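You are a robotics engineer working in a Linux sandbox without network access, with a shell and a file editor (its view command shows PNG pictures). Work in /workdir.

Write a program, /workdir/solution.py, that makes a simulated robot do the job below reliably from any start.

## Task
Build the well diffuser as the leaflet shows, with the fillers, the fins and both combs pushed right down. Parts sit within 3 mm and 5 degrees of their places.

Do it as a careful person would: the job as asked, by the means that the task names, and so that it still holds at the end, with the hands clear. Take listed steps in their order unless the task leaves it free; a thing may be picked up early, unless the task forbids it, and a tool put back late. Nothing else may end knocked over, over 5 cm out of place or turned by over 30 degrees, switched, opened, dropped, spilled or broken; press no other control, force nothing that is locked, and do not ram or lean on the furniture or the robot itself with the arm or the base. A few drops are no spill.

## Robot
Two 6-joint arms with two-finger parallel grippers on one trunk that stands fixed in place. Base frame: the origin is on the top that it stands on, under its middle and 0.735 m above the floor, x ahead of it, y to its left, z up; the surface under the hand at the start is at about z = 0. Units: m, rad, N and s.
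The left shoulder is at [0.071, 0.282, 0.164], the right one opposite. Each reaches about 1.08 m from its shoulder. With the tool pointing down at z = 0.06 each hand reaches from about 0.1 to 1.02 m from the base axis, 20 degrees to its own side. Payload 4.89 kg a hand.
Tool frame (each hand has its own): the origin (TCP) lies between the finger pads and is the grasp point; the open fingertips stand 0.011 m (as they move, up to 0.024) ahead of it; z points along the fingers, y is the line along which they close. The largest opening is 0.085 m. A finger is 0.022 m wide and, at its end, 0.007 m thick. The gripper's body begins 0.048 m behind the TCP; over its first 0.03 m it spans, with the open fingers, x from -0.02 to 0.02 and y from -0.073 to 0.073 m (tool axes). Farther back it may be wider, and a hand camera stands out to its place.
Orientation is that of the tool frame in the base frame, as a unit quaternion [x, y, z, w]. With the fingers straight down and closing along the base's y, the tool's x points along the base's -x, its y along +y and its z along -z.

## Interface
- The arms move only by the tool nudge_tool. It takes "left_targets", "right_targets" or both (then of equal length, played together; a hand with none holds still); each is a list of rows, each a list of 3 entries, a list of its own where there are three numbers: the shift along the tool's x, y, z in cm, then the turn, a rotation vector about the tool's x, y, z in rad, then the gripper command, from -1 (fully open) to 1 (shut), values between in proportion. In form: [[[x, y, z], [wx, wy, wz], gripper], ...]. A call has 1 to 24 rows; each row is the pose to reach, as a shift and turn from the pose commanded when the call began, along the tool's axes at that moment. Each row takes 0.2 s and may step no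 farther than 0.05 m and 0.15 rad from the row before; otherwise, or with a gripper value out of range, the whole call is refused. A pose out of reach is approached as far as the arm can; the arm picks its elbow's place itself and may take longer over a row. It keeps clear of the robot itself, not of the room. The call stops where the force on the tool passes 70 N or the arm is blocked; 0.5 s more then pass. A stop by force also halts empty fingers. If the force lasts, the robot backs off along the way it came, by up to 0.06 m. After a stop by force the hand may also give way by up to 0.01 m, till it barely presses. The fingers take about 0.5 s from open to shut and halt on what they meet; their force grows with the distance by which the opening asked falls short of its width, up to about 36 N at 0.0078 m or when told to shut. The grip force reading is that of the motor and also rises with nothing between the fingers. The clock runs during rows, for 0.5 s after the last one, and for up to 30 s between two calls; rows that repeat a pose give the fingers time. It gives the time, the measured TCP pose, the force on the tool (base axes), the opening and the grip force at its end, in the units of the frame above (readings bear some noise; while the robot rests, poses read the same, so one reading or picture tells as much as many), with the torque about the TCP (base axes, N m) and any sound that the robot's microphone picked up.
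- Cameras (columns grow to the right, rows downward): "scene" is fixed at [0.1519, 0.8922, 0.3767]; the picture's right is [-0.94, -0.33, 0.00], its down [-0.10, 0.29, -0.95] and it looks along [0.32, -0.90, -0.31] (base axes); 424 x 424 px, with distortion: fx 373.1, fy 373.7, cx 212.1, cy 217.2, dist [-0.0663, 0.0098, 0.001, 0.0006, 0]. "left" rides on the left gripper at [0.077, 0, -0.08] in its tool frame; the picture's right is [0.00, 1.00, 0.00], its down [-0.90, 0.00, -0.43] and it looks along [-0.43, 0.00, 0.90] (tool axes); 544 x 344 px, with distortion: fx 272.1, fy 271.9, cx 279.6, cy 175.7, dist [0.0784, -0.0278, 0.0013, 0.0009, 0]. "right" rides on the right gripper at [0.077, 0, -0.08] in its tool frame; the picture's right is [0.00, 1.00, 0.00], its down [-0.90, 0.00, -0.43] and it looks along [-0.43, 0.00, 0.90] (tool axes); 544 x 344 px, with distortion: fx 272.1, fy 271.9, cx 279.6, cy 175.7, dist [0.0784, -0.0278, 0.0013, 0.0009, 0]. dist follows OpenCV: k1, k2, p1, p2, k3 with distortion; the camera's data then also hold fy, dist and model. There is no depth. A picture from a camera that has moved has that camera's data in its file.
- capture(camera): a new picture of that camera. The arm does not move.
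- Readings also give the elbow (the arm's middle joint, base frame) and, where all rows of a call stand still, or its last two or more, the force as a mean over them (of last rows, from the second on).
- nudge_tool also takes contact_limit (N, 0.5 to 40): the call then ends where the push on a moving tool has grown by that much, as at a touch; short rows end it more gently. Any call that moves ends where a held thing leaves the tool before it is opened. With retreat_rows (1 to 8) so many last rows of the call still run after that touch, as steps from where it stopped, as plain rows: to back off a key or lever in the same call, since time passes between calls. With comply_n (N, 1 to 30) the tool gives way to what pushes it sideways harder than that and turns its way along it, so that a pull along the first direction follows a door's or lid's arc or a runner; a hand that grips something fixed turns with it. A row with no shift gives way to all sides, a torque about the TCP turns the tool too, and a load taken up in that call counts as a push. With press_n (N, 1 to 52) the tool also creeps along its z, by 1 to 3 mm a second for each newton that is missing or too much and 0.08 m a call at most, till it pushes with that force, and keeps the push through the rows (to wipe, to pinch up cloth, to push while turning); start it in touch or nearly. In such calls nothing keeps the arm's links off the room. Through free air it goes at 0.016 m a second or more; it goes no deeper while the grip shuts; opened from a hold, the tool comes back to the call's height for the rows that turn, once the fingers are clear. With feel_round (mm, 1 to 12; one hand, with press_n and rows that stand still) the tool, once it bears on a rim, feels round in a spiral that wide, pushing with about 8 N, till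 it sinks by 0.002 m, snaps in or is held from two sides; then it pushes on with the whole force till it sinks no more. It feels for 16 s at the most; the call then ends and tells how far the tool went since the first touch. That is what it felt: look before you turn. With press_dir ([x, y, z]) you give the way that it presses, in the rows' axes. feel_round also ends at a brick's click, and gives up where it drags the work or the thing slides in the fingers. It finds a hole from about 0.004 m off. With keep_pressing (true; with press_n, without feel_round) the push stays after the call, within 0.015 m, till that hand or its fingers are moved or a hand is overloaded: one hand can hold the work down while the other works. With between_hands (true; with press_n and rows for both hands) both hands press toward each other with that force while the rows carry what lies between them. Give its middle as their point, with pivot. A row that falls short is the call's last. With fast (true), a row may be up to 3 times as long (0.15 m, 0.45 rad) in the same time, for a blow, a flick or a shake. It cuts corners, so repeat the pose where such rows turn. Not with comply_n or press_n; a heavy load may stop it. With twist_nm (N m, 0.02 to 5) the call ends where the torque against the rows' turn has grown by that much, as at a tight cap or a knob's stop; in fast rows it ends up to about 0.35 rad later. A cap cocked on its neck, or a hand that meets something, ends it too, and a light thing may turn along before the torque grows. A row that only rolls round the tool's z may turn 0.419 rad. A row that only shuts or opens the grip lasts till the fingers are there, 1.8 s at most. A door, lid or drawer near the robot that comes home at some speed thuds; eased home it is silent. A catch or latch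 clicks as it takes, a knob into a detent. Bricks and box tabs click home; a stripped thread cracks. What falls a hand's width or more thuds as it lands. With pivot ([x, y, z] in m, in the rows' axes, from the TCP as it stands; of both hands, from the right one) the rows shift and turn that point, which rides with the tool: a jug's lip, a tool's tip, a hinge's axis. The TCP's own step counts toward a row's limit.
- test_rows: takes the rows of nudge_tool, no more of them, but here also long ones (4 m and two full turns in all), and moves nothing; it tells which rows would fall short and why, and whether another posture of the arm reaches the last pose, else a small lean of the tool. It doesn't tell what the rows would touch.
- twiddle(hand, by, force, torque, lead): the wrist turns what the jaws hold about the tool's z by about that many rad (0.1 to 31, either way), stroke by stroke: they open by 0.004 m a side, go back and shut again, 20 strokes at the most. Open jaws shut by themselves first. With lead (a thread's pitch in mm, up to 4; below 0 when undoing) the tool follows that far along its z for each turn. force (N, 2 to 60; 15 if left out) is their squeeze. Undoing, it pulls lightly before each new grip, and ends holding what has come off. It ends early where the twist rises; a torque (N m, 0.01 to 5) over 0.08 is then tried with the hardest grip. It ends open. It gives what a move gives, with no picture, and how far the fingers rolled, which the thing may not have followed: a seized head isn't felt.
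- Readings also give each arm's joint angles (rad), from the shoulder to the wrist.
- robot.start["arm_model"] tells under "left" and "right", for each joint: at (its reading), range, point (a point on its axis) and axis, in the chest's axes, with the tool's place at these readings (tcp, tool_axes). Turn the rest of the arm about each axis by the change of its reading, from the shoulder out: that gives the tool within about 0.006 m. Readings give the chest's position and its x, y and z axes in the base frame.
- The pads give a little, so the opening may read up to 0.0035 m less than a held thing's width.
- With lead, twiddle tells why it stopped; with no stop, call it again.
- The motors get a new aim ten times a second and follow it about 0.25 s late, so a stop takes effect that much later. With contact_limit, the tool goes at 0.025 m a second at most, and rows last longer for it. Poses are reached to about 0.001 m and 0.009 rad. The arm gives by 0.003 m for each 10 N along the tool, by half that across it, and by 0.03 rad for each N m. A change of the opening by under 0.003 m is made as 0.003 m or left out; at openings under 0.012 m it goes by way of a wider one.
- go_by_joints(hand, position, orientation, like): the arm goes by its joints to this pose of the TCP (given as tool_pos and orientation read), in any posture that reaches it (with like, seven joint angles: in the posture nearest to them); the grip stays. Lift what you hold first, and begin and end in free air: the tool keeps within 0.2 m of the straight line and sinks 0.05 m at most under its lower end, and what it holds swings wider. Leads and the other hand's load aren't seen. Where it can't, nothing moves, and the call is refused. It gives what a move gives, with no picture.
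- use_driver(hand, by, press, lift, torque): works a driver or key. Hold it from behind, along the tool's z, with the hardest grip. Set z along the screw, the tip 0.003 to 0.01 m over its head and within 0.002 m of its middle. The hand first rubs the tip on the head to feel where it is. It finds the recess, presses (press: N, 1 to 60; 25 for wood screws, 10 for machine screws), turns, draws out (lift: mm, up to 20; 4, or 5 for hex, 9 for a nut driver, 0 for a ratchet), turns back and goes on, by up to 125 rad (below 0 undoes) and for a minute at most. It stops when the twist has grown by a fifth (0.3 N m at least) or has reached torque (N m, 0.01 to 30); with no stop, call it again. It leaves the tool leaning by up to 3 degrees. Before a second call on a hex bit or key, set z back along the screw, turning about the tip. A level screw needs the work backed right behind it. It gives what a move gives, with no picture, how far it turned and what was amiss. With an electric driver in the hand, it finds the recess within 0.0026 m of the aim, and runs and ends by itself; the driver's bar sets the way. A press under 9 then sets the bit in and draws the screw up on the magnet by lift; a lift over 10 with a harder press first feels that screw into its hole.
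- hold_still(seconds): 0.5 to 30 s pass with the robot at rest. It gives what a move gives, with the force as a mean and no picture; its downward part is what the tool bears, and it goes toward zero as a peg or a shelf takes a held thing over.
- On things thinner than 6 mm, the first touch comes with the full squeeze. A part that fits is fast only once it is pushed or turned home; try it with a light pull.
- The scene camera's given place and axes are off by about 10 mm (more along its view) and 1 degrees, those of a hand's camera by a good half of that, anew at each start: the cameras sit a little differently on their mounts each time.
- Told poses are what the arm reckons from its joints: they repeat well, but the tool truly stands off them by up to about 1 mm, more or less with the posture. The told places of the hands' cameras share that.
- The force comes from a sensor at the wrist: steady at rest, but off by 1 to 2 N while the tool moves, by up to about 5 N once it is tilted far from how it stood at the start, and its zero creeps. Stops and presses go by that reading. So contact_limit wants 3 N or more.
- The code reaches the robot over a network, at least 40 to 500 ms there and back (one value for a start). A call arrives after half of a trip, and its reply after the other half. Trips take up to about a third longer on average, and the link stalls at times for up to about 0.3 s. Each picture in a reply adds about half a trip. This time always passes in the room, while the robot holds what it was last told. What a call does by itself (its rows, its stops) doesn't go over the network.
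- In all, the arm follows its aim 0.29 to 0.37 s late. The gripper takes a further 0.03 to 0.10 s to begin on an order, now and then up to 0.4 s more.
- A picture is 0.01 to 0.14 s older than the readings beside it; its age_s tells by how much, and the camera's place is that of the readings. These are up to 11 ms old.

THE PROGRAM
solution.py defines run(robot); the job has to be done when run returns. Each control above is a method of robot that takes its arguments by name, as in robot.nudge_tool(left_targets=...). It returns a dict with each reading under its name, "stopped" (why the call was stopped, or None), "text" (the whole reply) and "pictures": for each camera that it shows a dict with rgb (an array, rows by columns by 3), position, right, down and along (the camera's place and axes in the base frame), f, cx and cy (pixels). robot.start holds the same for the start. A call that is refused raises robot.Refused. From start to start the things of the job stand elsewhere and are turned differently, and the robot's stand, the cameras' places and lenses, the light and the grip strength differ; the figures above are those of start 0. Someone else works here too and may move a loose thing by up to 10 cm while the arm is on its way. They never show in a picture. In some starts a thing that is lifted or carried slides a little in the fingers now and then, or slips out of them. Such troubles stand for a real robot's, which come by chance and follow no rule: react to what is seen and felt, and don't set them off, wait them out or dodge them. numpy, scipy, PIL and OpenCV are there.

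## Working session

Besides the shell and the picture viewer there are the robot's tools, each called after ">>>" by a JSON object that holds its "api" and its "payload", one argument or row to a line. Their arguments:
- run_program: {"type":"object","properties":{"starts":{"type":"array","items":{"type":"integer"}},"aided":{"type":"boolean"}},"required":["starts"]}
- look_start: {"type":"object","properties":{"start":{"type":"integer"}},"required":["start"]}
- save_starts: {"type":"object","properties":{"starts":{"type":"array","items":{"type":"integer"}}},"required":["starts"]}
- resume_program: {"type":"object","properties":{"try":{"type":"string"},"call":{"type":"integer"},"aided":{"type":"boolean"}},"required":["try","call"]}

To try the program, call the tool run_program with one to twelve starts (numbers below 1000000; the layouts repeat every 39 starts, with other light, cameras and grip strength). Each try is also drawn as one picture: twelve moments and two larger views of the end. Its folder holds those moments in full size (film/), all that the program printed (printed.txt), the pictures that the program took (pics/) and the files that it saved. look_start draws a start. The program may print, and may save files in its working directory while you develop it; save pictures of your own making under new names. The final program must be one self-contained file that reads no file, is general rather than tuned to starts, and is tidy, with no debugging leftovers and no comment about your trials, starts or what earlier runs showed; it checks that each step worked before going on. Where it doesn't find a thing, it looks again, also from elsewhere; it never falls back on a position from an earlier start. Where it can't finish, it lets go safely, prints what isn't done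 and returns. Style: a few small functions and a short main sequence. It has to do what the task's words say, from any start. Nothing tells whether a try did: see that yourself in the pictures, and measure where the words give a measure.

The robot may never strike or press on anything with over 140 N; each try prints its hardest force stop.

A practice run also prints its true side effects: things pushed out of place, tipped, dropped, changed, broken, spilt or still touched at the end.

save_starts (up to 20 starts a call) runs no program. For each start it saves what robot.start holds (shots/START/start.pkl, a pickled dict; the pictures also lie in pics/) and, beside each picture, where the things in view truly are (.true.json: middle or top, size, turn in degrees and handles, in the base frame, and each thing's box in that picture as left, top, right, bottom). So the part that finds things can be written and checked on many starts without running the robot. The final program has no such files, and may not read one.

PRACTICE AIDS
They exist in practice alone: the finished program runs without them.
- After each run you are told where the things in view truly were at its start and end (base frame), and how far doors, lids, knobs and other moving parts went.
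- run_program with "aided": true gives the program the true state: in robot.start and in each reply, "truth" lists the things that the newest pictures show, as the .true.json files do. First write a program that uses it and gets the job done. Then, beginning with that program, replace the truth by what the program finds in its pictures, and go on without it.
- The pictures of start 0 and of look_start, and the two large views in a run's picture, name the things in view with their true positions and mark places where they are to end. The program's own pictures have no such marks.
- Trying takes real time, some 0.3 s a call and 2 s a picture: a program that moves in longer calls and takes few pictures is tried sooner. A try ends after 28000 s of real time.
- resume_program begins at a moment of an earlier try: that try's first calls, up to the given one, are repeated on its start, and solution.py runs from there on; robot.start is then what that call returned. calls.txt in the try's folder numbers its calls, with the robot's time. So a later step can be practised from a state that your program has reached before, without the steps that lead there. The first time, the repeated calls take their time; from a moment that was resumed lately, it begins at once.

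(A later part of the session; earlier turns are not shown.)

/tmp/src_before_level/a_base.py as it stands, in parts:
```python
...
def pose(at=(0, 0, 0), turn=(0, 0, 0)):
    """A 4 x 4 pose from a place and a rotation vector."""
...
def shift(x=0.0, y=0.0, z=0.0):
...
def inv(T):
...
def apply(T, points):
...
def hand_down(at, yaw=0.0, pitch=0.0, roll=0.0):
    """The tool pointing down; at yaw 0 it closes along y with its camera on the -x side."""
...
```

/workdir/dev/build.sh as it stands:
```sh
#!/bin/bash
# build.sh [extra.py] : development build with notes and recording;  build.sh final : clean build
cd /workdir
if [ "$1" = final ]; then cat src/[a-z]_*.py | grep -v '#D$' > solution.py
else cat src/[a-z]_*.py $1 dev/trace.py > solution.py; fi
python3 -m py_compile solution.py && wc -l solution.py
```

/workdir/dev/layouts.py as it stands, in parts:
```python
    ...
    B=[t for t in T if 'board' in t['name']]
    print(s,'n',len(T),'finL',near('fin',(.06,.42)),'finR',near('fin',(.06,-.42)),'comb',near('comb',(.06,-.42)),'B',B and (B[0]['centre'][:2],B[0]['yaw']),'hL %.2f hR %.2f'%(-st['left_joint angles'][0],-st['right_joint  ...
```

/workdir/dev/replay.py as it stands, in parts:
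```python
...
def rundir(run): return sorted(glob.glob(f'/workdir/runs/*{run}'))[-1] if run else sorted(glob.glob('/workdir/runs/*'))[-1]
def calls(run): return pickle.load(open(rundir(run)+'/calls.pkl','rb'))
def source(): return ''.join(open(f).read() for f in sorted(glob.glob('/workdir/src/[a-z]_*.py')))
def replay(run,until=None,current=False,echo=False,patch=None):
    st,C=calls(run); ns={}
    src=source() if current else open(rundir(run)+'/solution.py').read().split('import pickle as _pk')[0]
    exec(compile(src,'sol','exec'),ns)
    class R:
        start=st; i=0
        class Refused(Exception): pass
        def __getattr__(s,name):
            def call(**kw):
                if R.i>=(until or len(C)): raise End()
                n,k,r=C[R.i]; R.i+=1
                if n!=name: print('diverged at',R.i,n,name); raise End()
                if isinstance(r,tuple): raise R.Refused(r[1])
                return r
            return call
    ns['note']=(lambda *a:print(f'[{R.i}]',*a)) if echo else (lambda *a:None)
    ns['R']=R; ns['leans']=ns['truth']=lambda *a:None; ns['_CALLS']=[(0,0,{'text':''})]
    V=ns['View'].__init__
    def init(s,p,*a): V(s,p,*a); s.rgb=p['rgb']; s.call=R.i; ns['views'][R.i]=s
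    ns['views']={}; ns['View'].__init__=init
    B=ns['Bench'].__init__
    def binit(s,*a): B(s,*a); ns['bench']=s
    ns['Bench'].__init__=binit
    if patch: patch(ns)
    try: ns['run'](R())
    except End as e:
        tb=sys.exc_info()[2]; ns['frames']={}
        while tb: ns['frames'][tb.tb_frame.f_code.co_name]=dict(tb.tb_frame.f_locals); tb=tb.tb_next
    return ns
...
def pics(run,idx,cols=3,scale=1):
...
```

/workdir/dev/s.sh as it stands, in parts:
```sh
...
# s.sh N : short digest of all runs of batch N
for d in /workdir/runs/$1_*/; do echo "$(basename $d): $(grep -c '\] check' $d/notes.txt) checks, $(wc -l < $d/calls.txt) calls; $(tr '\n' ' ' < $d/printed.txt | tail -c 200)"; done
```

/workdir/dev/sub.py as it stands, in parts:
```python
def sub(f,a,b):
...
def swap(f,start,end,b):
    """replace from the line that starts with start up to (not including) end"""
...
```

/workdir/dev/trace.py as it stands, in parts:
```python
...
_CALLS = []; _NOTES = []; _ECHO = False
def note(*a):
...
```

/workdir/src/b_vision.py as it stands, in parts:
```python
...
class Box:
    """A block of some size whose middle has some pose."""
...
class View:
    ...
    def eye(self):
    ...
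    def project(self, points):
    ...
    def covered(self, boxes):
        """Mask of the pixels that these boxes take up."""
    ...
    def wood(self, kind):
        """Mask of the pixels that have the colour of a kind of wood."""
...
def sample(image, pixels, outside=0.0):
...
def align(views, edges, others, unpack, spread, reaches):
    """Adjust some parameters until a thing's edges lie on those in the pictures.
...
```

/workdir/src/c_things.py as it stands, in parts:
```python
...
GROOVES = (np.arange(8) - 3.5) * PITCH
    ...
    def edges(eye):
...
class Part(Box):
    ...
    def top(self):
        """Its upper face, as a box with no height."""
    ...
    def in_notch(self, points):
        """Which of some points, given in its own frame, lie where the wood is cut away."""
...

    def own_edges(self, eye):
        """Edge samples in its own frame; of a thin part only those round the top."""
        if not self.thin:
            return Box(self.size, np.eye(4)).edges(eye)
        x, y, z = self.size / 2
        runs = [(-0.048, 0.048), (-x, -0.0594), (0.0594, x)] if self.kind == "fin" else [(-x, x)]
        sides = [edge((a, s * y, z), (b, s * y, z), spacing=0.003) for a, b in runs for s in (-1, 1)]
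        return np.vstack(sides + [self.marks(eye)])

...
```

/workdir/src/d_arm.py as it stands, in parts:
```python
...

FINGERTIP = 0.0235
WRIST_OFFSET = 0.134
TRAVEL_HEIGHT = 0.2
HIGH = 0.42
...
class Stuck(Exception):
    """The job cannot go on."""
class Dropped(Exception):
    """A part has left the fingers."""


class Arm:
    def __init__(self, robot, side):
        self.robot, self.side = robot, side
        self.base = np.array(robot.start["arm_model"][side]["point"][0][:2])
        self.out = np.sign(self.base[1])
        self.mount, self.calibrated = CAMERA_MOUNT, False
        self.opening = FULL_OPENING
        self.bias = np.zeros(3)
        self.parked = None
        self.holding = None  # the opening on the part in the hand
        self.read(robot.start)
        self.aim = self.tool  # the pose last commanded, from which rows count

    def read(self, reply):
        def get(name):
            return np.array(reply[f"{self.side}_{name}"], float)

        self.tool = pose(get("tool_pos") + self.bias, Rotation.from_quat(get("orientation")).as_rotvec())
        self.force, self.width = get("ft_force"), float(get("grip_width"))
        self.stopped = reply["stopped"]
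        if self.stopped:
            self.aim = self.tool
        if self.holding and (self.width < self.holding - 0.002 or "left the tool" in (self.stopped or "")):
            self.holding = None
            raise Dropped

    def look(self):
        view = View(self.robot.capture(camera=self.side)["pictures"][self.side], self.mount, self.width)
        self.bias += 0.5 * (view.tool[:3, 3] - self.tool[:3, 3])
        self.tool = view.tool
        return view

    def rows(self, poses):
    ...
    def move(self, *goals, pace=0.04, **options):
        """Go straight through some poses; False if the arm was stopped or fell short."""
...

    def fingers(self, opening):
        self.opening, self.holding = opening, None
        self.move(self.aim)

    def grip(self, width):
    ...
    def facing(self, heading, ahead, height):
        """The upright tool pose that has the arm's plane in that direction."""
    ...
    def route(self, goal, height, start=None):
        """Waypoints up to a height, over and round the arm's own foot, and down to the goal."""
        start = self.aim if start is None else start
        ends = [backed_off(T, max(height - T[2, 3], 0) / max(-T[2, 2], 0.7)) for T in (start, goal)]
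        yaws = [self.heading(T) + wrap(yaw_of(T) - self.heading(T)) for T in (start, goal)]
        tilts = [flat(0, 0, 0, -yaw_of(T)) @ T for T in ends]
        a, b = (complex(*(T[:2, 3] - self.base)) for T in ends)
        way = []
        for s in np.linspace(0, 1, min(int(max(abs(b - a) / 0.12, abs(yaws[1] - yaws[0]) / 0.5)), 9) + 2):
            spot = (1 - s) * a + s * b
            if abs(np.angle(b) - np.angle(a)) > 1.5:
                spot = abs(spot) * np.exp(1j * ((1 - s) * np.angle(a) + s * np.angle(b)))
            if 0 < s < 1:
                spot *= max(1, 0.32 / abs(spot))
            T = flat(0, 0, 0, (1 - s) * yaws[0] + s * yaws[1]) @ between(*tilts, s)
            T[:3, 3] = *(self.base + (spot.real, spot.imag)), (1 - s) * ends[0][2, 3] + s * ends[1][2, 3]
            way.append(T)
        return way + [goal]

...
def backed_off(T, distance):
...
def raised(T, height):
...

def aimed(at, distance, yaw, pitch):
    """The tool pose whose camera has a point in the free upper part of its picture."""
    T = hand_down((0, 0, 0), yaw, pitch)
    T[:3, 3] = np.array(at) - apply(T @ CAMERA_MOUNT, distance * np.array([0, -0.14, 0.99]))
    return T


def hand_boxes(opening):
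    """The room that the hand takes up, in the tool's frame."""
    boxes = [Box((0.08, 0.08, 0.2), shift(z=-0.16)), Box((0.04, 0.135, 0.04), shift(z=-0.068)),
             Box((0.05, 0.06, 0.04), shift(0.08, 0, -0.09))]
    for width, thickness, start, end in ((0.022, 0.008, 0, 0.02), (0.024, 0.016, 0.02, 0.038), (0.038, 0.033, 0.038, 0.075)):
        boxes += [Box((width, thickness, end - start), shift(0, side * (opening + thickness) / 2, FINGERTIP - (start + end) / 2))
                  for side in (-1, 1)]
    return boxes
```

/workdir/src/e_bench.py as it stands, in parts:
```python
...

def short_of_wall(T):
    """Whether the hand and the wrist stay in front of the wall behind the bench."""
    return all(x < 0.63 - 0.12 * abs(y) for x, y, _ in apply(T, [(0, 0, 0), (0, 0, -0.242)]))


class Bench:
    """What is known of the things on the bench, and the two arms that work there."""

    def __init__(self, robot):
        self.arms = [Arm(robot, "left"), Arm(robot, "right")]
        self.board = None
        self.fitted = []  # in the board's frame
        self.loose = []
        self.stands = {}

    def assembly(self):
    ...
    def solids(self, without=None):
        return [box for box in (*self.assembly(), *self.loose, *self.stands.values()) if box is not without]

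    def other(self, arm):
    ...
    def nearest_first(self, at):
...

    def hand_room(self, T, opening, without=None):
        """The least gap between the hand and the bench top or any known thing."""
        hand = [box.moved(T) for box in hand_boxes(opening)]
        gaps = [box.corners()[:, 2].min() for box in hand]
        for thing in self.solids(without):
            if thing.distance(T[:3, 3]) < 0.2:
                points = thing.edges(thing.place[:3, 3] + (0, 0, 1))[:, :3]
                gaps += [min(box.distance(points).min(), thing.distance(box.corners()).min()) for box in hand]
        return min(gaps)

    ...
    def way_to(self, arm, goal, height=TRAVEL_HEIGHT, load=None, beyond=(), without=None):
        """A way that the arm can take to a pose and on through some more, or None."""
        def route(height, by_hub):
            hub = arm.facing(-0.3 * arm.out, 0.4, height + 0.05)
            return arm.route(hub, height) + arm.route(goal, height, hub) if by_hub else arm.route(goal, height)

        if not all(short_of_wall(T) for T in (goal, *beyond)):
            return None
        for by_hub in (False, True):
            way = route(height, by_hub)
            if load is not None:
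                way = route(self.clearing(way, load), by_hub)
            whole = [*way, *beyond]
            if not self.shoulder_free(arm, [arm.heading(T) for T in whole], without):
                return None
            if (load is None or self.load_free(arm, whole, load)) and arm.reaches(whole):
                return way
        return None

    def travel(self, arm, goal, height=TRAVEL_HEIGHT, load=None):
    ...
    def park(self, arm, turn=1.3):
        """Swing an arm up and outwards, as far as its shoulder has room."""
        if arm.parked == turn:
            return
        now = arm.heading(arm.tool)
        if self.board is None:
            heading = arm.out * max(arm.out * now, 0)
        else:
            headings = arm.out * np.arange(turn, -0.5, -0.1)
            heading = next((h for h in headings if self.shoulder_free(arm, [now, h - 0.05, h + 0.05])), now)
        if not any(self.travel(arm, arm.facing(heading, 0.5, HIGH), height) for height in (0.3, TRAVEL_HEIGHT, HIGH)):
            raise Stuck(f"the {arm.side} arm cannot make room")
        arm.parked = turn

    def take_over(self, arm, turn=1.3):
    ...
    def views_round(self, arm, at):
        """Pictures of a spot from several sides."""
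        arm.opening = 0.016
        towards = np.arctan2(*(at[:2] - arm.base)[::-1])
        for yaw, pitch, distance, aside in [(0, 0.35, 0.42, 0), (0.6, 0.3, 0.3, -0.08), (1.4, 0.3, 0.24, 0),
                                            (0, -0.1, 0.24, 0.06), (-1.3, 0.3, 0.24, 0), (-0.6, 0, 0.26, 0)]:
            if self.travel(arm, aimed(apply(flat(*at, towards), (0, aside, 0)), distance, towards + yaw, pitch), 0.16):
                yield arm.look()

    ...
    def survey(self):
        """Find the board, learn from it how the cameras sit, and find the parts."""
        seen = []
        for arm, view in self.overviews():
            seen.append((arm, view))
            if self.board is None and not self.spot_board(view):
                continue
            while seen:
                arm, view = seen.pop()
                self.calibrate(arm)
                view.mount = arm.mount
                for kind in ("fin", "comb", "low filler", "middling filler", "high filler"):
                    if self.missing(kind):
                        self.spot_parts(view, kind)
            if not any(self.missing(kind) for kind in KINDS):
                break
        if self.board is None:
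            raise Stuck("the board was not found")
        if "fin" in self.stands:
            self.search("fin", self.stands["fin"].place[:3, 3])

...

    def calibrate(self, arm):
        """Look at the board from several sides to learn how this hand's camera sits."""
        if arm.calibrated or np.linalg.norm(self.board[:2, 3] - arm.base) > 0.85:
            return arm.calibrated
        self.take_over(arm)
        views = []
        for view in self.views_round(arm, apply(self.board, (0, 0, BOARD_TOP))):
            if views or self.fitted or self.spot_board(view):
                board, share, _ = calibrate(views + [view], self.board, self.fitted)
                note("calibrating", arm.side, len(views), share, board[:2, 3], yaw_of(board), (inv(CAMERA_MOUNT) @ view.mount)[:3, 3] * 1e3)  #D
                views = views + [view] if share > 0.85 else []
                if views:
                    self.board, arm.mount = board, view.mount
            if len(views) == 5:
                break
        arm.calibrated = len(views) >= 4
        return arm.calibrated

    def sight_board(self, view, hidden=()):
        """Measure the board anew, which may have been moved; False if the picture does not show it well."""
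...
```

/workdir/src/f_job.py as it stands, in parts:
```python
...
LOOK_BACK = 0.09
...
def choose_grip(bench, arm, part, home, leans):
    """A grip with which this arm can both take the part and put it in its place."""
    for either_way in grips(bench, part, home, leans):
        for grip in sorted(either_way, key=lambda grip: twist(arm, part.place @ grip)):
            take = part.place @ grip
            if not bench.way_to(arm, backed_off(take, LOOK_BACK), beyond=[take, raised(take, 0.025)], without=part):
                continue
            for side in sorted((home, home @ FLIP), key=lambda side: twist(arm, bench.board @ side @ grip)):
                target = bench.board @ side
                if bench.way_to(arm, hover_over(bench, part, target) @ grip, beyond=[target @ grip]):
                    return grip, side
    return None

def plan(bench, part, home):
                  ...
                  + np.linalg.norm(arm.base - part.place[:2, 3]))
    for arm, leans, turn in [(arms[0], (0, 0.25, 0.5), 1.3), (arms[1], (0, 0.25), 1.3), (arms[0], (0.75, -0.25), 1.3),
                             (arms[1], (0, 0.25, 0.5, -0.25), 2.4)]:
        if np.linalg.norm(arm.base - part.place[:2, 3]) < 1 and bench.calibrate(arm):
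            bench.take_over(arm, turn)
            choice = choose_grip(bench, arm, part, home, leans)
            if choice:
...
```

```bash
cd /workdir/dev; cat > e1.py <<'E'
from sub import *
f='d_arm.py'
sub(f,'''        self.stopped = reply["stopped"]
        if self.stopped:
''','''        self.stopped = reply["stopped"]
        if "out of reach" in reply["text"] and np.linalg.norm((self.tool - self.aim)[:3]) > 0.01:
            self.stopped = "out of reach"
        if self.stopped:
''')
sub(f,'''        self.read(robot.start)
        self.aim = self.tool  # the pose last commanded, from which rows count
''','''        self.aim = np.eye(4)  # the pose last commanded, from which rows count
        self.read(robot.start)
        self.aim = self.tool
''')
sub(f,'''        ends = [backed_off(T, max(height - T[2, 3], 0) / max(-T[2, 2], 0.7)) for T in (start, goal)]
''','''        ends = [lifted(T, height) for T in (start, goal)]
''')
sub(f,"0.5)), 9) + 2)","0.5)), 5) + 2)")
sub(f,'''def aimed(''','''def past_wall(T):
    """How far the hand or the wrist goes past the line that keeps them off the wall behind the bench."""
    return max(0, *(x + 0.12 * abs(y) - 0.63 for x, y, _ in apply(T, [(0, 0, 0), (0, 0, -0.242)])))


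def lifted(T, height):
    """A pose drawn back to some height, or raised to it where the wall is behind it."""
    rise = max(height - T[2, 3], 0)
    back = backed_off(T, rise / max(-T[2, 2], 0.7))
    return raised(T, rise) if past_wall(back) else back


def round_about(*poses):
    """Poses a little to all sides of these, for testing reach with a margin."""
    return [shift(x, y) @ T for T in poses for x, y in 0.003 * np.array([(1, 0), (0, 1), (-1, 0), (0, -1)])]


def aimed(''')
f='e_bench.py'
swap(f,'def short_of_wall','class Bench','')
sub(f,"if not all(short_of_wall(T) for T in (goal, *beyond)):","if any(past_wall(T) for T in (goal, *beyond)):")
sub(f,'''            if (load is None or''','''            if max(map(past_wall, way)) > past_wall(arm.aim) + 0.01:
                continue
            if (load is None or''')
sub(f,"arm.facing(heading, 0.5, HIGH)","arm.facing(heading, 0.46, HIGH)")
f='f_job.py'
sub(f,"beyond=[take, raised(take, 0.025)], without=part)","beyond=round_about(take, raised(take, 0.07)), without=part)")
sub(f,"beyond=[target @ grip])","beyond=round_about(target @ grip, raised(target @ grip, LOOK_BACK)))")
sub(f,'''    for arm, leans, turn in [(arms[0], (0, 0.25, 0.5), 1.3), (arms[1], (0, 0.25), 1.3), (arms[0], (0.75, -0.25), 1.3),
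                             (arms[1], (0, 0.25, 0.5, -0.25), 2.4)]:
        if np.linalg.norm(arm.base - part.place[:2, 3]) < 1 and bench.calibrate(arm):
            bench.take_over(arm, turn)
''','''    for arm, leans in [(arms[0], (0, 0.25, 0.5)), (arms[1], (0, 0.25)), (arms[0], (0.75, -0.25)), (arms[1], (0.5, -0.25))]:
        if np.linalg.norm(arm.base - part.place[:2, 3]) < 1 and bench.calibrate(arm):
            bench.take_over(arm, 2.4 if np.linalg.norm(bench.other(arm).base - part.place[:2, 3]) < 0.25 else 1.3)
''')
E
cat sub.py; python3 e1.py
```

```text
def sub(f,a,b):
    f='/workdir/src/'+f if '/' not in f else f
    s=open(f).read(); assert s.count(a)==1,(f,a,s.count(a)); open(f,'w').write(s.replace(a,b))
def swap(f,start,end,b):
    """replace from the line that starts with start up to (not including) end"""
    f='/workdir/src/'+f
    s=open(f).read(); assert s.count(start)==1,(start,s.count(start)); i=s.index(start); j=s.index(end,i+len(start)) if end else len(s)
    open(f,'w').write(s[:i]+b+s[j:])
```

```bash
cd /workdir/dev; cat > e1.py <<'E'
from sub import *
f='d_arm.py'
sub(f,'''        self.stopped = reply["stopped"]
        if "out of reach" in reply["text"] and np.linalg.norm((self.tool - self.aim)[:3]) > 0.01:
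            self.stopped = "out of reach"
''','''        self.stopped = reply["stopped"] or "out of reach" in reply.get("text", "")
''')
sub(f,'''"left the tool" in (self.stopped or "")''','''"left the tool" in reply["text"]''')
sub(f,'''        self.aim = np.eye(4)  # the pose last commanded, from which rows count
        self.read(robot.start)
        self.aim = self.tool
''','''        self.read(robot.start)
        self.aim = self.tool  # the pose last commanded, from which rows count
''')
E
python3 e1.py; cat > x5.py <<'E'

def run(robot):
    bench = Bench(robot); L, R = bench.arms
    def tip(w): return 0.024 - 0.013 * (w / 0.085) ** 2.2
    # fingertip against opening
    bench.travel(L, hand_down((0.3, 0.62, 0.06)), 0.3)
    for w in (0, 0.024, 0.036, 0.048, 0.064, 0.074, 0.08, 0.085):
        L.fingers(w); L.move(hand_down((0.3, 0.62, tip(w) + 0.005))); L.move(hand_down((0.3, 0.62, tip(w) - 0.006)), pace=0.001, contact_limit=4)
        print(w, L.width, 'z %.4f' % L.tool[2, 3], L.force, 'corrected %.4f' % (L.tool[2, 3] + 0.0003 * L.force[2])); L.move(raised(L.aim, 0.02))
    for name, (ty, tz) in (('fin', (0.004, 0.074)), ('high', (0.029, 0.048)), ('low', (0.029, 0.024))):
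      for gflip in (0, 1):
        P = pose((0.36, 0.0, 0.25), (np.pi / 4, 0, 0))
        give = P @ pose(turn=(-np.pi / 2, 0, 0)) @ hand_down((0.035, 0, ty / 2 - min(0.02, ty - 0.001)), np.pi * gflip) @ shift(z=-tip(tz))
        L.opening = tz; R.opening = ty + 0.02
        ok = bench.travel(L, give, 0.3)
        print(name, gflip, 'giver', ok, np.round(robot.nudge_tool(**L.rows([L.aim]))['left_joint angles'], 2))
        for rflip in (0, 1):
            def take(off): return P @ hand_down((off, 0, tz / 2 - min(0.02, tz - 0.008)), np.pi * rflip) @ shift(z=-tip(ty))
            ok = bench.travel(R, backed_off(take(-0.02), 0.12), 0.3)
            res = []
            for off in (-0.07, -0.05, -0.04, -0.03, -0.02, -0.01):
                t = robot.test_rows(**R.rows([backed_off(take(off), 0.05), take(off)]))['text']
                res.append((round(0.035 - off, 3), 'ok' if 'every' in t else t.split('short by')[1][:6]))
            r = robot.nudge_tool(**R.rows([R.aim]))
            print('  receiver', rflip, ok, np.round(r['right_joint angles'], 2), res)
E
./build.sh /workdir/dev/x5.py
```

```text
1297 solution.py
```

>>> {"api": "run_program", "payload": {
  "starts": [0],
  "aided": true
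}}

```text
start 0: the program ran to its end; ended at 264 s after 177 calls; force stops 0; side effects: none; picture: runs/030_start0/film.png
truly, at the start (base frame, m): grooved backboard middle [0.314, -0.067, 0.016], turned -178.0 degrees; low well filler middle [0.164, -0.188, 0.012], turned -96.0 degrees; low well filler middle [0.228, -0.257, 0.012], turned -88.0 degrees; middling well filler middle [0.218, -0.32, 0.018], turned -100.0 degrees; middling well filler middle [0.405, -0.218, 0.018], turned -109.0 degrees; high well filler middle [0.393, -0.31, 0.024], turned -109.0 degrees; plywood fin middle [0.34, 0.425, 0.045], turned 13.0 degrees; plywood fin middle [0.347, 0.397, 0.045], turned 13.0 degrees; plywood fin middle [0.353, 0.37, 0.045], turned 13.0 degrees; plywood fin middle [0.359, 0.343, 0.045], turned 13.0 degrees; plywood fin middle [0.366, 0.316, 0.045], turned 13.0 degrees; plywood fin middle [0.372, 0.288, 0.045], turned 13.0 degrees; plywood fin middle [0.379, 0.261, 0.045], turned 13.0 degrees; plywood fin middle [0.385, 0.234, 0.045], turned 13.0 degrees; walnut comb middle [0.378, -0.399, 0.04], turned 10.0 degrees; walnut comb middle [0.384, -0.435, 0.04], turned 10.0 degrees
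truly, at the end (base frame, m): grooved backboard middle [0.314, -0.067, 0.016], turned -178.0 degrees; low well filler middle [0.164, -0.188, 0.012], turned -96.0 degrees; low well filler middle [0.228, -0.257, 0.012], turned -88.0 degrees; middling well filler middle [0.218, -0.32, 0.018], turned -100.0 degrees; middling well filler middle [0.405, -0.218, 0.018], turned -109.0 degrees; high well filler middle [0.393, -0.31, 0.024], turned -109.0 degrees; plywood fin middle [0.34, 0.425, 0.045], turned 13.0 degrees; plywood fin middle [0.347, 0.397, 0.045], turned 13.0 degrees; plywood fin middle [0.353, 0.37, 0.045], turned 13.0 degrees; plywood fin middle [0.359, 0.343, 0.045], turned 13.0 degrees; plywood fin middle [0.366, 0.316, 0.045], turned 13.0 degrees; plywood fin middle [0.372, 0.288, 0.045], turned 13.0 degrees; plywood fin middle [0.379, 0.261, 0.045], turned 13.0 degrees; plywood fin middle [0.385, 0.234, 0.045], turned 13.0 degrees; walnut comb middle [0.378, -0.399, 0.04], turned 10.0 degrees; walnut comb middle [0.384, -0.435, 0.04], turned 10.0 degrees
 0.  -0.3  1.3] corrected 0.0237
0.048 0.0479 z 0.0218 [0.4 0.3 0.9] corrected 0.0221
0.064 0.064 z 0.0181 [0.  0.1 0.5] corrected 0.0183
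0.074 0.0739 z 0.0153 [0.5 0.5 1.5] corrected 0.0158
0.08 0.0799 z 0.0133 [0.5 0.5 1.8] corrected 0.0138
0.085 0.0851 z 0.0113 [0.3 0.1 1. ] corrected 0.0116
fin 0 giver True [ 0.29 -0.13  0.    2.18  2.33  0.83  0.4 ]
  receiver 0 True [ 0.01 -0.52  0.    2.09  1.58  0.79  0.01] [(0.105, 'ok'), (0.085, 'ok'), (0.075, 'ok'), (0.065, 'ok'), (0.055, 'ok'), (0.045, 'ok')]
  receiver 1 True [ 0.02 -0.53  0.    2.1   1.62  0.8  -3.06] [(0.105, 'ok'), (0.085, 'ok'), (0.075, 'ok'), (0.065, 'ok'), (0.055, 'ok'), (0.045, 'ok')]
fin 1 giver True [ 0.29 -0.13  0.    2.19  2.34  0.83 -2.74]
  receiver 0 True [ 0.03 -0.52  0.    2.09  1.62  0.81  0.08] [(0.105, 'ok'), (0.085, 'ok'), (0.075, 'ok'), (0.065, 'ok'), (0.055, 'ok'), (0.045, 'ok')]
  receiver 1 True [ 0.02 -0.53  0.    2.1   1.62  0.8  -3.06] [(0.105, 'ok'), (0.085, 'ok'), (0.075, 'ok'), (0.065, 'ok'), (0.055, 'ok'), (0.045, 'ok')]
high 0 giver True [ 0.29 -0.14  0.    2.19  2.33  0.82  0.39]
  receiver 0 True [ 0.06 -0.51  0.    2.12  1.69  0.81  0.12] [(0.105, 'ok'), (0.085, 'ok'), (0.075, 'ok'), (0.065, 'ok'), (0.055, 'ok'), (0.045, 'ok')]
  receiver 1 True [ 0.05 -0.52  0.    2.13  1.7   0.8  -3.01] [(0.105, 'ok'), (0.085, 'ok'), (0.075, 'ok'), (0.065, 'ok'), (0.055, 'ok'), (0.045, 'ok')]
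high 1 giver True [ 0.29 -0.14  0.    2.19  2.33  0.83 -2.75]
  receiver 0 True [ 0.06 -0.52  0.    2.12  1.7   0.81  0.13] [(0.105, 'ok'), (0.085, 'ok'), (0.075, 'ok'), (0.065, 'ok'), (0.055, 'ok'), (0.045, 'ok')]
  receiver 1 True [ 0.06 -0.51  0.    2.12  1.7   0.81 -3.01] [(0.105, 'ok'), (0.085, 'ok'), (0.075, 'ok'), (0.065, 'ok'), (0.055, 'ok'), (0.045, 'ok')]
low 0 giver True [ 0.28 -0.14  0.    2.18  2.31  0.82  0.38]
  receiver 0 True [ 0.08 -0.5   0.    2.14  1.75  0.81  0.16] [(0.105, 'ok'), (0.085, 'ok'), (0.075, 'ok'), (0.065, 'ok'), (0.055, 'ok'), (0.045, 'ok')]
  receiver 1 True [ 0.08 -0.5   0.    2.14  1.74  0.81 -2.98] [(0.105, 'ok'), (0.085, 'ok'), (0.075, 'ok'), (0.065, 'ok'), (0.055, 'ok'), (0.045, 'ok')]
low 1 giver True [ 0.28 -0.14  0.    2.18  2.31  0.83 -2.76]
  receiver 0 True [ 0.08 -0.5   0.    2.14  1.74  0.81  0.15] [(0.105, 'ok'), (0.085, 'ok'), (0.075, 'ok'), (0.065, 'ok'), (0.055, 'ok'), (0.045, 'ok')]
  receiver 1 True [ 0.08 -0.5   0.    2.14  1.74  0.81 -2.98] [(0.105, 'ok'), (0.085, 'ok'), (0.075, 'ok'), (0.065, 'ok'), (0.055, 'ok'), (0.045, 'ok')]
```

```bash
cd /workdir/dev; head -3 ../runs/030_start0/printed.txt; cat > t20.py <<'E'
from replay import *
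C=calls('028_start7')[1]; idx=[i for i in range(160,181) if C[i-1][0]=='capture']; print(idx)
print([t for t in C[idx[0]-1][2]['truth'] if 'high' in t['name']])
pics('028_start7',idx[:6])
E
python3 t20.py
```

```text
0 0.0 z 0.0243 [0.1 0.5 1. ] corrected 0.0246
0.024 0.0241 z 0.0243 [0.1 0.  0.9] corrected 0.0246
0.036 0.036 z 0.0233 [ 0.  -0.3  1.3] corrected 0.0237
[162, 165, 168, 171, 174, 177, 180]
[{'name': 'high well filler', 'centre': [0.366, -0.199, 0.014], 'size': [0.029, 0.1, 0.048], 'yaw': 124.0, 'tilt': 90, 'foot_top_z': [0.0, 0.029]}]
```

View /workdir/dev/m.png

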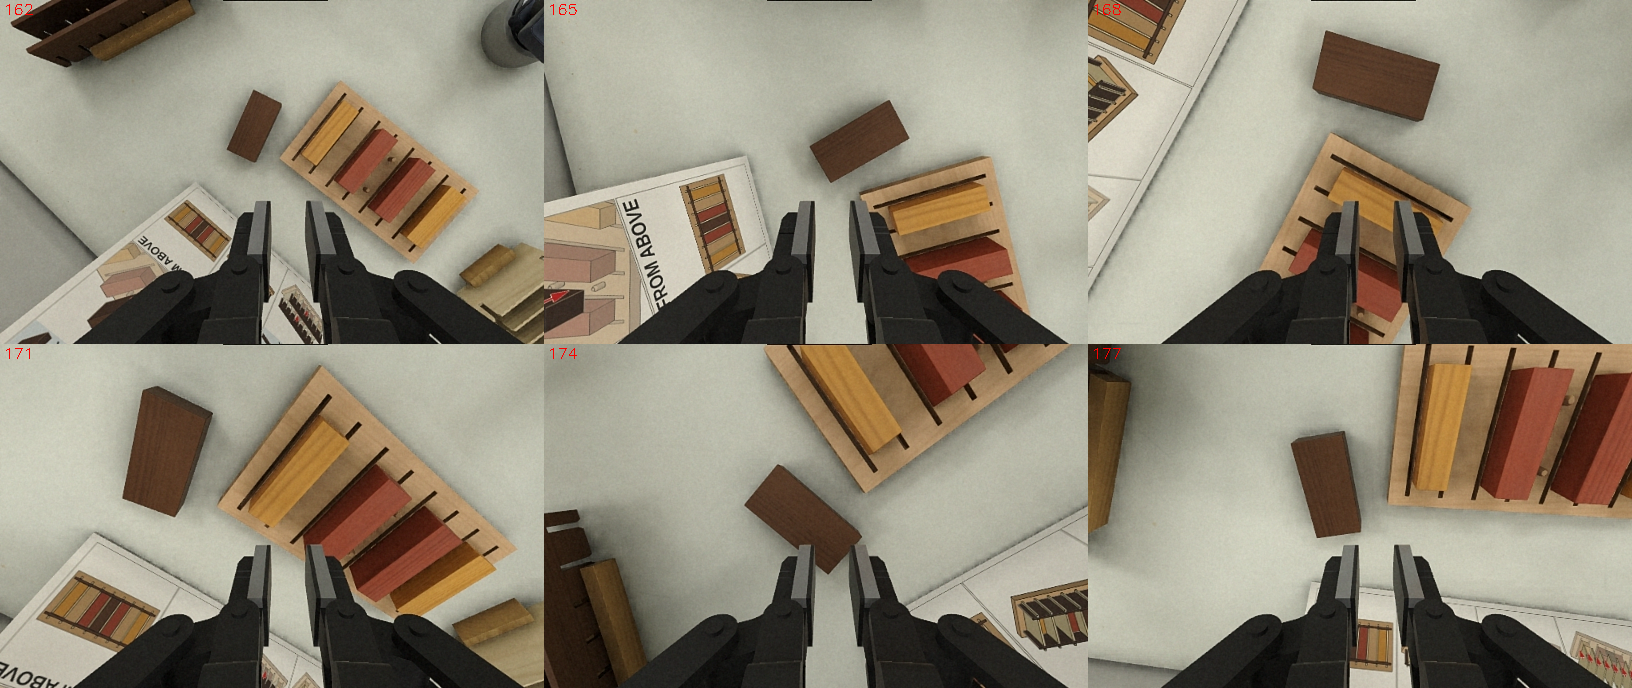

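```bash
cd /workdir/dev; cat > ../src/c_ustrays.py <<'E'


# ---------------------------------------------------------------- a part that has fallen

UPSIDE_DOWN = pose(turn=(np.pi, 0, 0))


def unexplained(view, wood, known):
    """Per pixel, how much its colour speaks for or against a stray part of this wood."""
    own = view.wood(wood)
    gain = np.where(own, 1, -1).astype(np.float32)
    for box in known:
        area = ndimage.binary_dilation(view.covered([box]), iterations=2)
        gain[area & ~own] = np.maximum(gain[area & ~own], -0.3)
        if own[area].sum() > 0.45 * area.sum():
            gain[area & own] = 0.1
    gain[view.covered(view.fingers)] = 0
    return cv2.GaussianBlur(gain, (0, 0), 1.5)


def cover(views, gains, size, turns, spots):
    """For many poses of a block, how well it covers the unexplained wood in all pictures."""
    steps = [(np.arange(n) + 0.5) / n - 0.5 for n in np.ceil(size / np.maximum(size / 8, 0.013)).astype(int)]
    points = (np.stack(np.meshgrid(*steps), -1).reshape(-1, 3) * size) @ turns.transpose(0, 2, 1) + spots[:, None]
    faces, total = size.min() / size, 0
    for view, gain in zip(views, gains):
        sight = (view.eye - spots) / np.linalg.norm(view.eye - spots, axis=1, keepdims=True)
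        total += sample(gain, view.project(points)).mean(1) * (np.abs(np.einsum("nij,ni->nj", turns, sight)) @ faces)
    return total / len(views)


def best_cover(views, gains, size, near, reach, chance):
    """Breed poses of a block about some spot towards the one that covers best."""
    n = 1500
    rolls = np.where(chance.random(n) < 0.6, chance.integers(2, size=n) * np.pi / 2, chance.uniform(0, np.pi, n))
    turns = Rotation.from_euler("ZX", np.column_stack([chance.uniform(0, np.pi, n), rolls])).as_matrix()
    spots = chance.uniform((-reach, -reach, -0.1), (reach, reach, 0.1), (n, 3)) + (*near[:2], 0)
    for stride in np.geomspace(0.02, 0.0015, 14):
        spots[:, 2] = np.maximum(spots[:, 2], np.abs(turns[:, 2]) @ size / 2)
        scores = cover(views, gains, size, turns, spots) - 0.5 * np.linalg.norm(spots[:, :2] - near[:2], axis=1)
        parents = np.repeat(np.argsort(-scores)[:40], 12)
        noise = stride * chance.normal(size=(2, len(parents), 3)) * chance.random((2, len(parents), 1))
        noise[:, 0] = 0
        spots, turns = spots[parents] + noise[0], Rotation.from_rotvec(25 * noise[1]).as_matrix() @ turns[parents]
    return pose(spots[0], Rotation.from_matrix(turns[0]).as_rotvec())


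def cut_contrast(views, part):
    """How clearly a part's notches or holes show where they should; a middling value if no picture can tell."""
    points = part.cuts()
    contrasts = []
    for view in views:
        eye = apply(inv(part.place), view.eye)
        if (abs(eye[1]) if part.thin else -eye[2]) > 0.5 * np.linalg.norm(eye):
            light = np.log(view.light + 0.002)
            light[view.covered(view.fingers)] = np.nan
            left, cut, right = sample(light, view.project(apply(part.place, [points + (x, 0, 0) for x in (-0.008, 0, 0.008)])), np.nan)
            contrasts += [*np.minimum(np.linalg.norm(cut - left, axis=1), np.linalg.norm(cut - right, axis=1))]
    contrasts = np.array(contrasts)[np.isfinite(contrasts)]
    return np.median(contrasts) if len(contrasts) else 0.4


def right_way_up(views, part):
    ways = [part, Part(part.kind, part.place @ UPSIDE_DOWN)]
    note("  cuts", [round(float(cut_contrast(views, way)), 2) for way in ways])  #D
    return max(ways, key=lambda way: cut_contrast(views, way))


def locate_stray(views, kind, known, near, likely):
    """A part in any pose near a spot or at some likely ones, and how sure that is."""
    part, chance = Part(kind, np.eye(4)), np.random.default_rng(len(views))
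    gains = [unexplained(view, part.wood, known) for view in views]
    cores = [Box(box.size - 0.003, box.place) for box in known]
    fits = []
    for guess in [*likely, *(best_cover(views, gains, part.size, near, reach, chance) for reach in (0.06, 0.1, 0.15, 0.25))]:
        place, share, _ = align(views, part.outline, lambda _: cores, lambda x: guess @ pose(x[:3], x[3:]), [0.005] * 3 + [0.1] * 3, (6, 4, 2, 2))
        covering = cover(views, gains, part.size, place[None, :3, :3], place[None, :3, 3])[0]
        note("  stray?", share, covering, place[:3, 3], place[2, :3])  #D
        fits.append((share + 0.5 * min(covering, 0.6), place))
    score, place = max(fits, key=lambda fit: fit[0])
    return right_way_up(views, Part(kind, place)), score
E
cat > e1.py <<'E'
from sub import *
f='c_things.py'
sub(f,'''    def own_edges(self, eye):
        """Edge samples in its own frame; of a thin part only those round the top."""
        if not self.thin:
            return Box(self.size, np.eye(4)).edges(eye)
''','''    def cuts(self):
        """Points in its notches or holes, in its own frame."""
        if self.kind == "fin":
            return np.array([(x, 0, z) for x in (-0.054, 0.054) for z in (0.012, 0.022, 0.032)])
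        if self.kind == "comb":
            return np.array([(x, 0, z) for x in GROOVES for z in (-0.008, -0.02)])
        return np.array([(x, 0, -self.size[2] / 2) for x in (-0.03, 0.03)])

    def outline(self, eye):
        """Samples of all its outer edges, in its own frame."""
        samples = Box(self.size, np.eye(4)).edges(eye)
        return samples[~self.in_notch(samples[:, :3])]

    def own_edges(self, eye):
        """Edge samples in its own frame; of a thin part only those round the top."""
        if not self.thin:
            return self.outline(eye)
''')
f='d_arm.py'
sub(f,"FINGERTIP = 0.0235\n","")
swap(f,'def hand_boxes',None,'''def fingertip(opening):
    """How far the fingertips stand ahead of the tool's origin."""
    return 0.0238 - 2.2 * (opening - 0.01) ** 2


def hand_boxes(width):
    """The room that the hand takes up while it shuts on something, in the tool's frame."""
    boxes = [Box((0.08, 0.08, 0.2), shift(z=-0.16)), Box((0.04, max(0.135, 0.075 + width), 0.04), shift(z=-0.068)),
             Box((0.05, 0.06, 0.04), shift(0.08, 0, -0.09))]
    for breadth, thickness, start, end in ((0.022, 0.013, 0, 0.02), (0.024, 0.021, 0.02, 0.038), (0.038, 0.038, 0.038, 0.075)):
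        boxes += [Box((breadth, thickness, end - start), shift(0, side * (width + thickness) / 2, fingertip(width) - (start + end) / 2))
                  for side in (-1, 1)]
    return boxes
''')
sub(f,'''    """A part has left the fingers."""''','''    """A part has left the fingers of the arm that is given."""''')
sub(f,"            raise Dropped\n","            raise Dropped(self)\n")
sub(f,'''    def fingers(self, opening):
        self.opening, self.holding = opening, None
        self.move(self.aim)
''','''    def fingers(self, opening, **options):
        self.opening, self.holding = opening, None
        self.move(self.aim, **options)
''')
f='e_bench.py'
sub(f,'''        self.loose = []
''','''        self.loose = []
        self.stray = None  # a part that has fallen
''')
sub(f,'''(*self.assembly(), *self.loose, *self.stands.values()) if box is not without]''','''(*self.assembly(), *self.loose, *self.stands.values(), self.stray) if box and box is not without]''')
sub(f,"def hand_room(self, T, opening, without=None):","def hand_room(self, T, width, without=None):")
sub(f,"hand_boxes(opening)]","hand_boxes(width)]")
sub(f,'''        for yaw, pitch, distance, aside in [(0, 0.35, 0.42, 0), (0.6, 0.3, 0.3, -0.08), (1.4, 0.3, 0.24, 0),
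                                            (0, -0.1, 0.24, 0.06), (-1.3, 0.3, 0.24, 0), (-0.6, 0, 0.26, 0)]:
''','''        for yaw, pitch, distance, aside in ROUND_TRIP:
''')
sub(f,'''MAST = ''','''ROUND_TRIP = [(0, 0.35, 0.42, 0), (0.6, 0.3, 0.3, -0.08), (1.4, 0.3, 0.24, 0), (0, -0.1, 0.24, 0.06),  # yaw, pitch, distance, aside
              (-1.3, 0.3, 0.24, 0), (-0.6, 0, 0.26, 0), (-1.5, -0.25, 0.28, 0), (1.5, -0.25, 0.28, 0)]
MAST = ''')
sub(f,'''    def calibrate(self, arm):''','''    def find_stray(self, kind, near, likely):
        """Look from all round for a part that has fallen near some spot."""
        self.stray = None
        for _ in range(3):
            views = []
            for arm in self.nearest_first(near):
                if len(views) < 5 and np.linalg.norm(arm.base - near[:2]) < 0.85 and self.calibrate(arm):
                    self.take_over(arm)
                    views += self.views_round(arm, np.array([*near[:2], 0.03]))
            if len(views) < 2:
                break
            if np.linalg.norm(self.board[:2, 3] - near[:2]) < 0.25:
                self.sight_board(views[0])
            part, score = locate_stray(views, kind, self.solids(), near, likely)
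            note("stray", score, part.place[:3, 3], part.place[2, :3]); true_stray(part)  #D
            if score > 0.6 and np.linalg.norm(part.place[:2, 3] - near[:2]) < 0.1:
                self.stray = part
                return
            near = part.place[:3, 3]
        raise Stuck(f"a fallen {kind} was not found")

    def calibrate(self, arm):''')
E
python3 e1.py; cat >> trace.py <<'E'
def true_stray(part):
    T = [t for c in _CALLS[-8:] if isinstance(c[2], dict) for t in c[2].get('truth', []) if part.kind in t['name'].replace(' well', '')]
    if T:
        t = min(T, key=lambda t: np.linalg.norm(t['centre'] - part.place[:3, 3]))
        note('true stray off', (t['centre'] - part.place[:3, 3]) * 1e3, 'tilt', t['tilt'], 'mine %.0f' % np.degrees(np.arccos(np.clip(part.place[2, 2], -1, 1))), t['foot_top_z'])
E
sed -i "s/ns\['leans'\]=ns\['truth'\]=/ns['leans']=ns['true_stray']=ns['truth']=/" replay.py
cat > t22.py <<'E'
from replay import *
import time
for run in ('028_start7','028_start9'):
    ns=replay(run); b=ns['bench']; C=calls(run)[1]
    d=[int(l[1:l.index(']')]) for l in open(rundir(run)+'/notes.txt') if 'DROPPED' in l][0]
    new={'note':print}; exec(source(),new)
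    views=[new['View'](list(C[i-1][2]['pictures'].values())[0],v.mount,0.016) for i,v in ns['views'].items() if d<i<d+19]
    known=[new['Box'](x.size,x.place) for x in b.solids() if getattr(x,'kind','')!='high filler']
    near=np.array(C[d-1][2]['right_tool_pos']); t=time.time()
    p,s=new['locate_stray'](views,'high filler',known,near,[]); print(len(views),p.place,s,time.time()-t)
    print([t for t in C[d+2][2]['truth'] if 'high' in t['name']])
E
python3 t22.py
```

```text
Not finished: no high filler was found
  stray? 0.46418338108882523 1.1379984595104788 [ 0.37 -0.2   0.01] [ 0.02  0.96 -0.29]
  stray? 0.8873038516405135 1.0855119580341073 [ 0.37 -0.2   0.01] [-0.  1. -0.]
  stray? 0.40229885057471265 1.1509914164651471 [ 0.37 -0.2   0.01] [ 0.02  0.89 -0.46]
  stray? 0.8873038516405135 1.0854443660655893 [ 0.37 -0.2   0.01] [-0.  1. -0.]
  cuts [0.4, 0.4]
6 [[ 0.96  0.    0.3   0.37]
 [ 0.3  -0.   -0.96 -0.2 ]
 [-0.    1.   -0.    0.01]
 [ 0.    0.    0.    1.  ]] 1.1873038516405134 3.9539220333099365
[{'name': 'high well filler', 'centre': [0.366, -0.199, 0.014], 'size': [0.029, 0.1, 0.048], 'yaw': 124.0, 'tilt': 90, 'foot_top_z': [0.0, 0.029]}]
Not finished: no high filler was found
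  stray? 0.8993506493506493 1.0323454157424152 [ 0.39 -0.25  0.01] [-0.01  1.   -0.  ]
  stray? 0.8993506493506493 1.0323615536308366 [ 0.39 -0.25  0.01] [-0.01  1.   -0.  ]
  stray? 0.8977272727272727 1.0324093116136455 [ 0.39 -0.25  0.01] [0.01 1.   0.  ]
  stray? 0.8977272727272727 1.0323482062943659 [ 0.39 -0.25  0.01] [-0.01  1.   -0.  ]
  cuts [0.4, 0.4]
6 [[ 0.99  0.01  0.17  0.39]
 [ 0.17 -0.   -0.99 -0.25]
 [-0.01  1.   -0.    0.01]
 [ 0.    0.    0.    1.  ]] 1.1993506493506494 3.4548707008361816
[{'name': 'high well filler', 'centre': [0.391, -0.253, 0.014], 'size': [0.029, 0.1, 0.048], 'yaw': 100.0, 'tilt': 90, 'foot_top_z': [0.0, 0.029]}]
```

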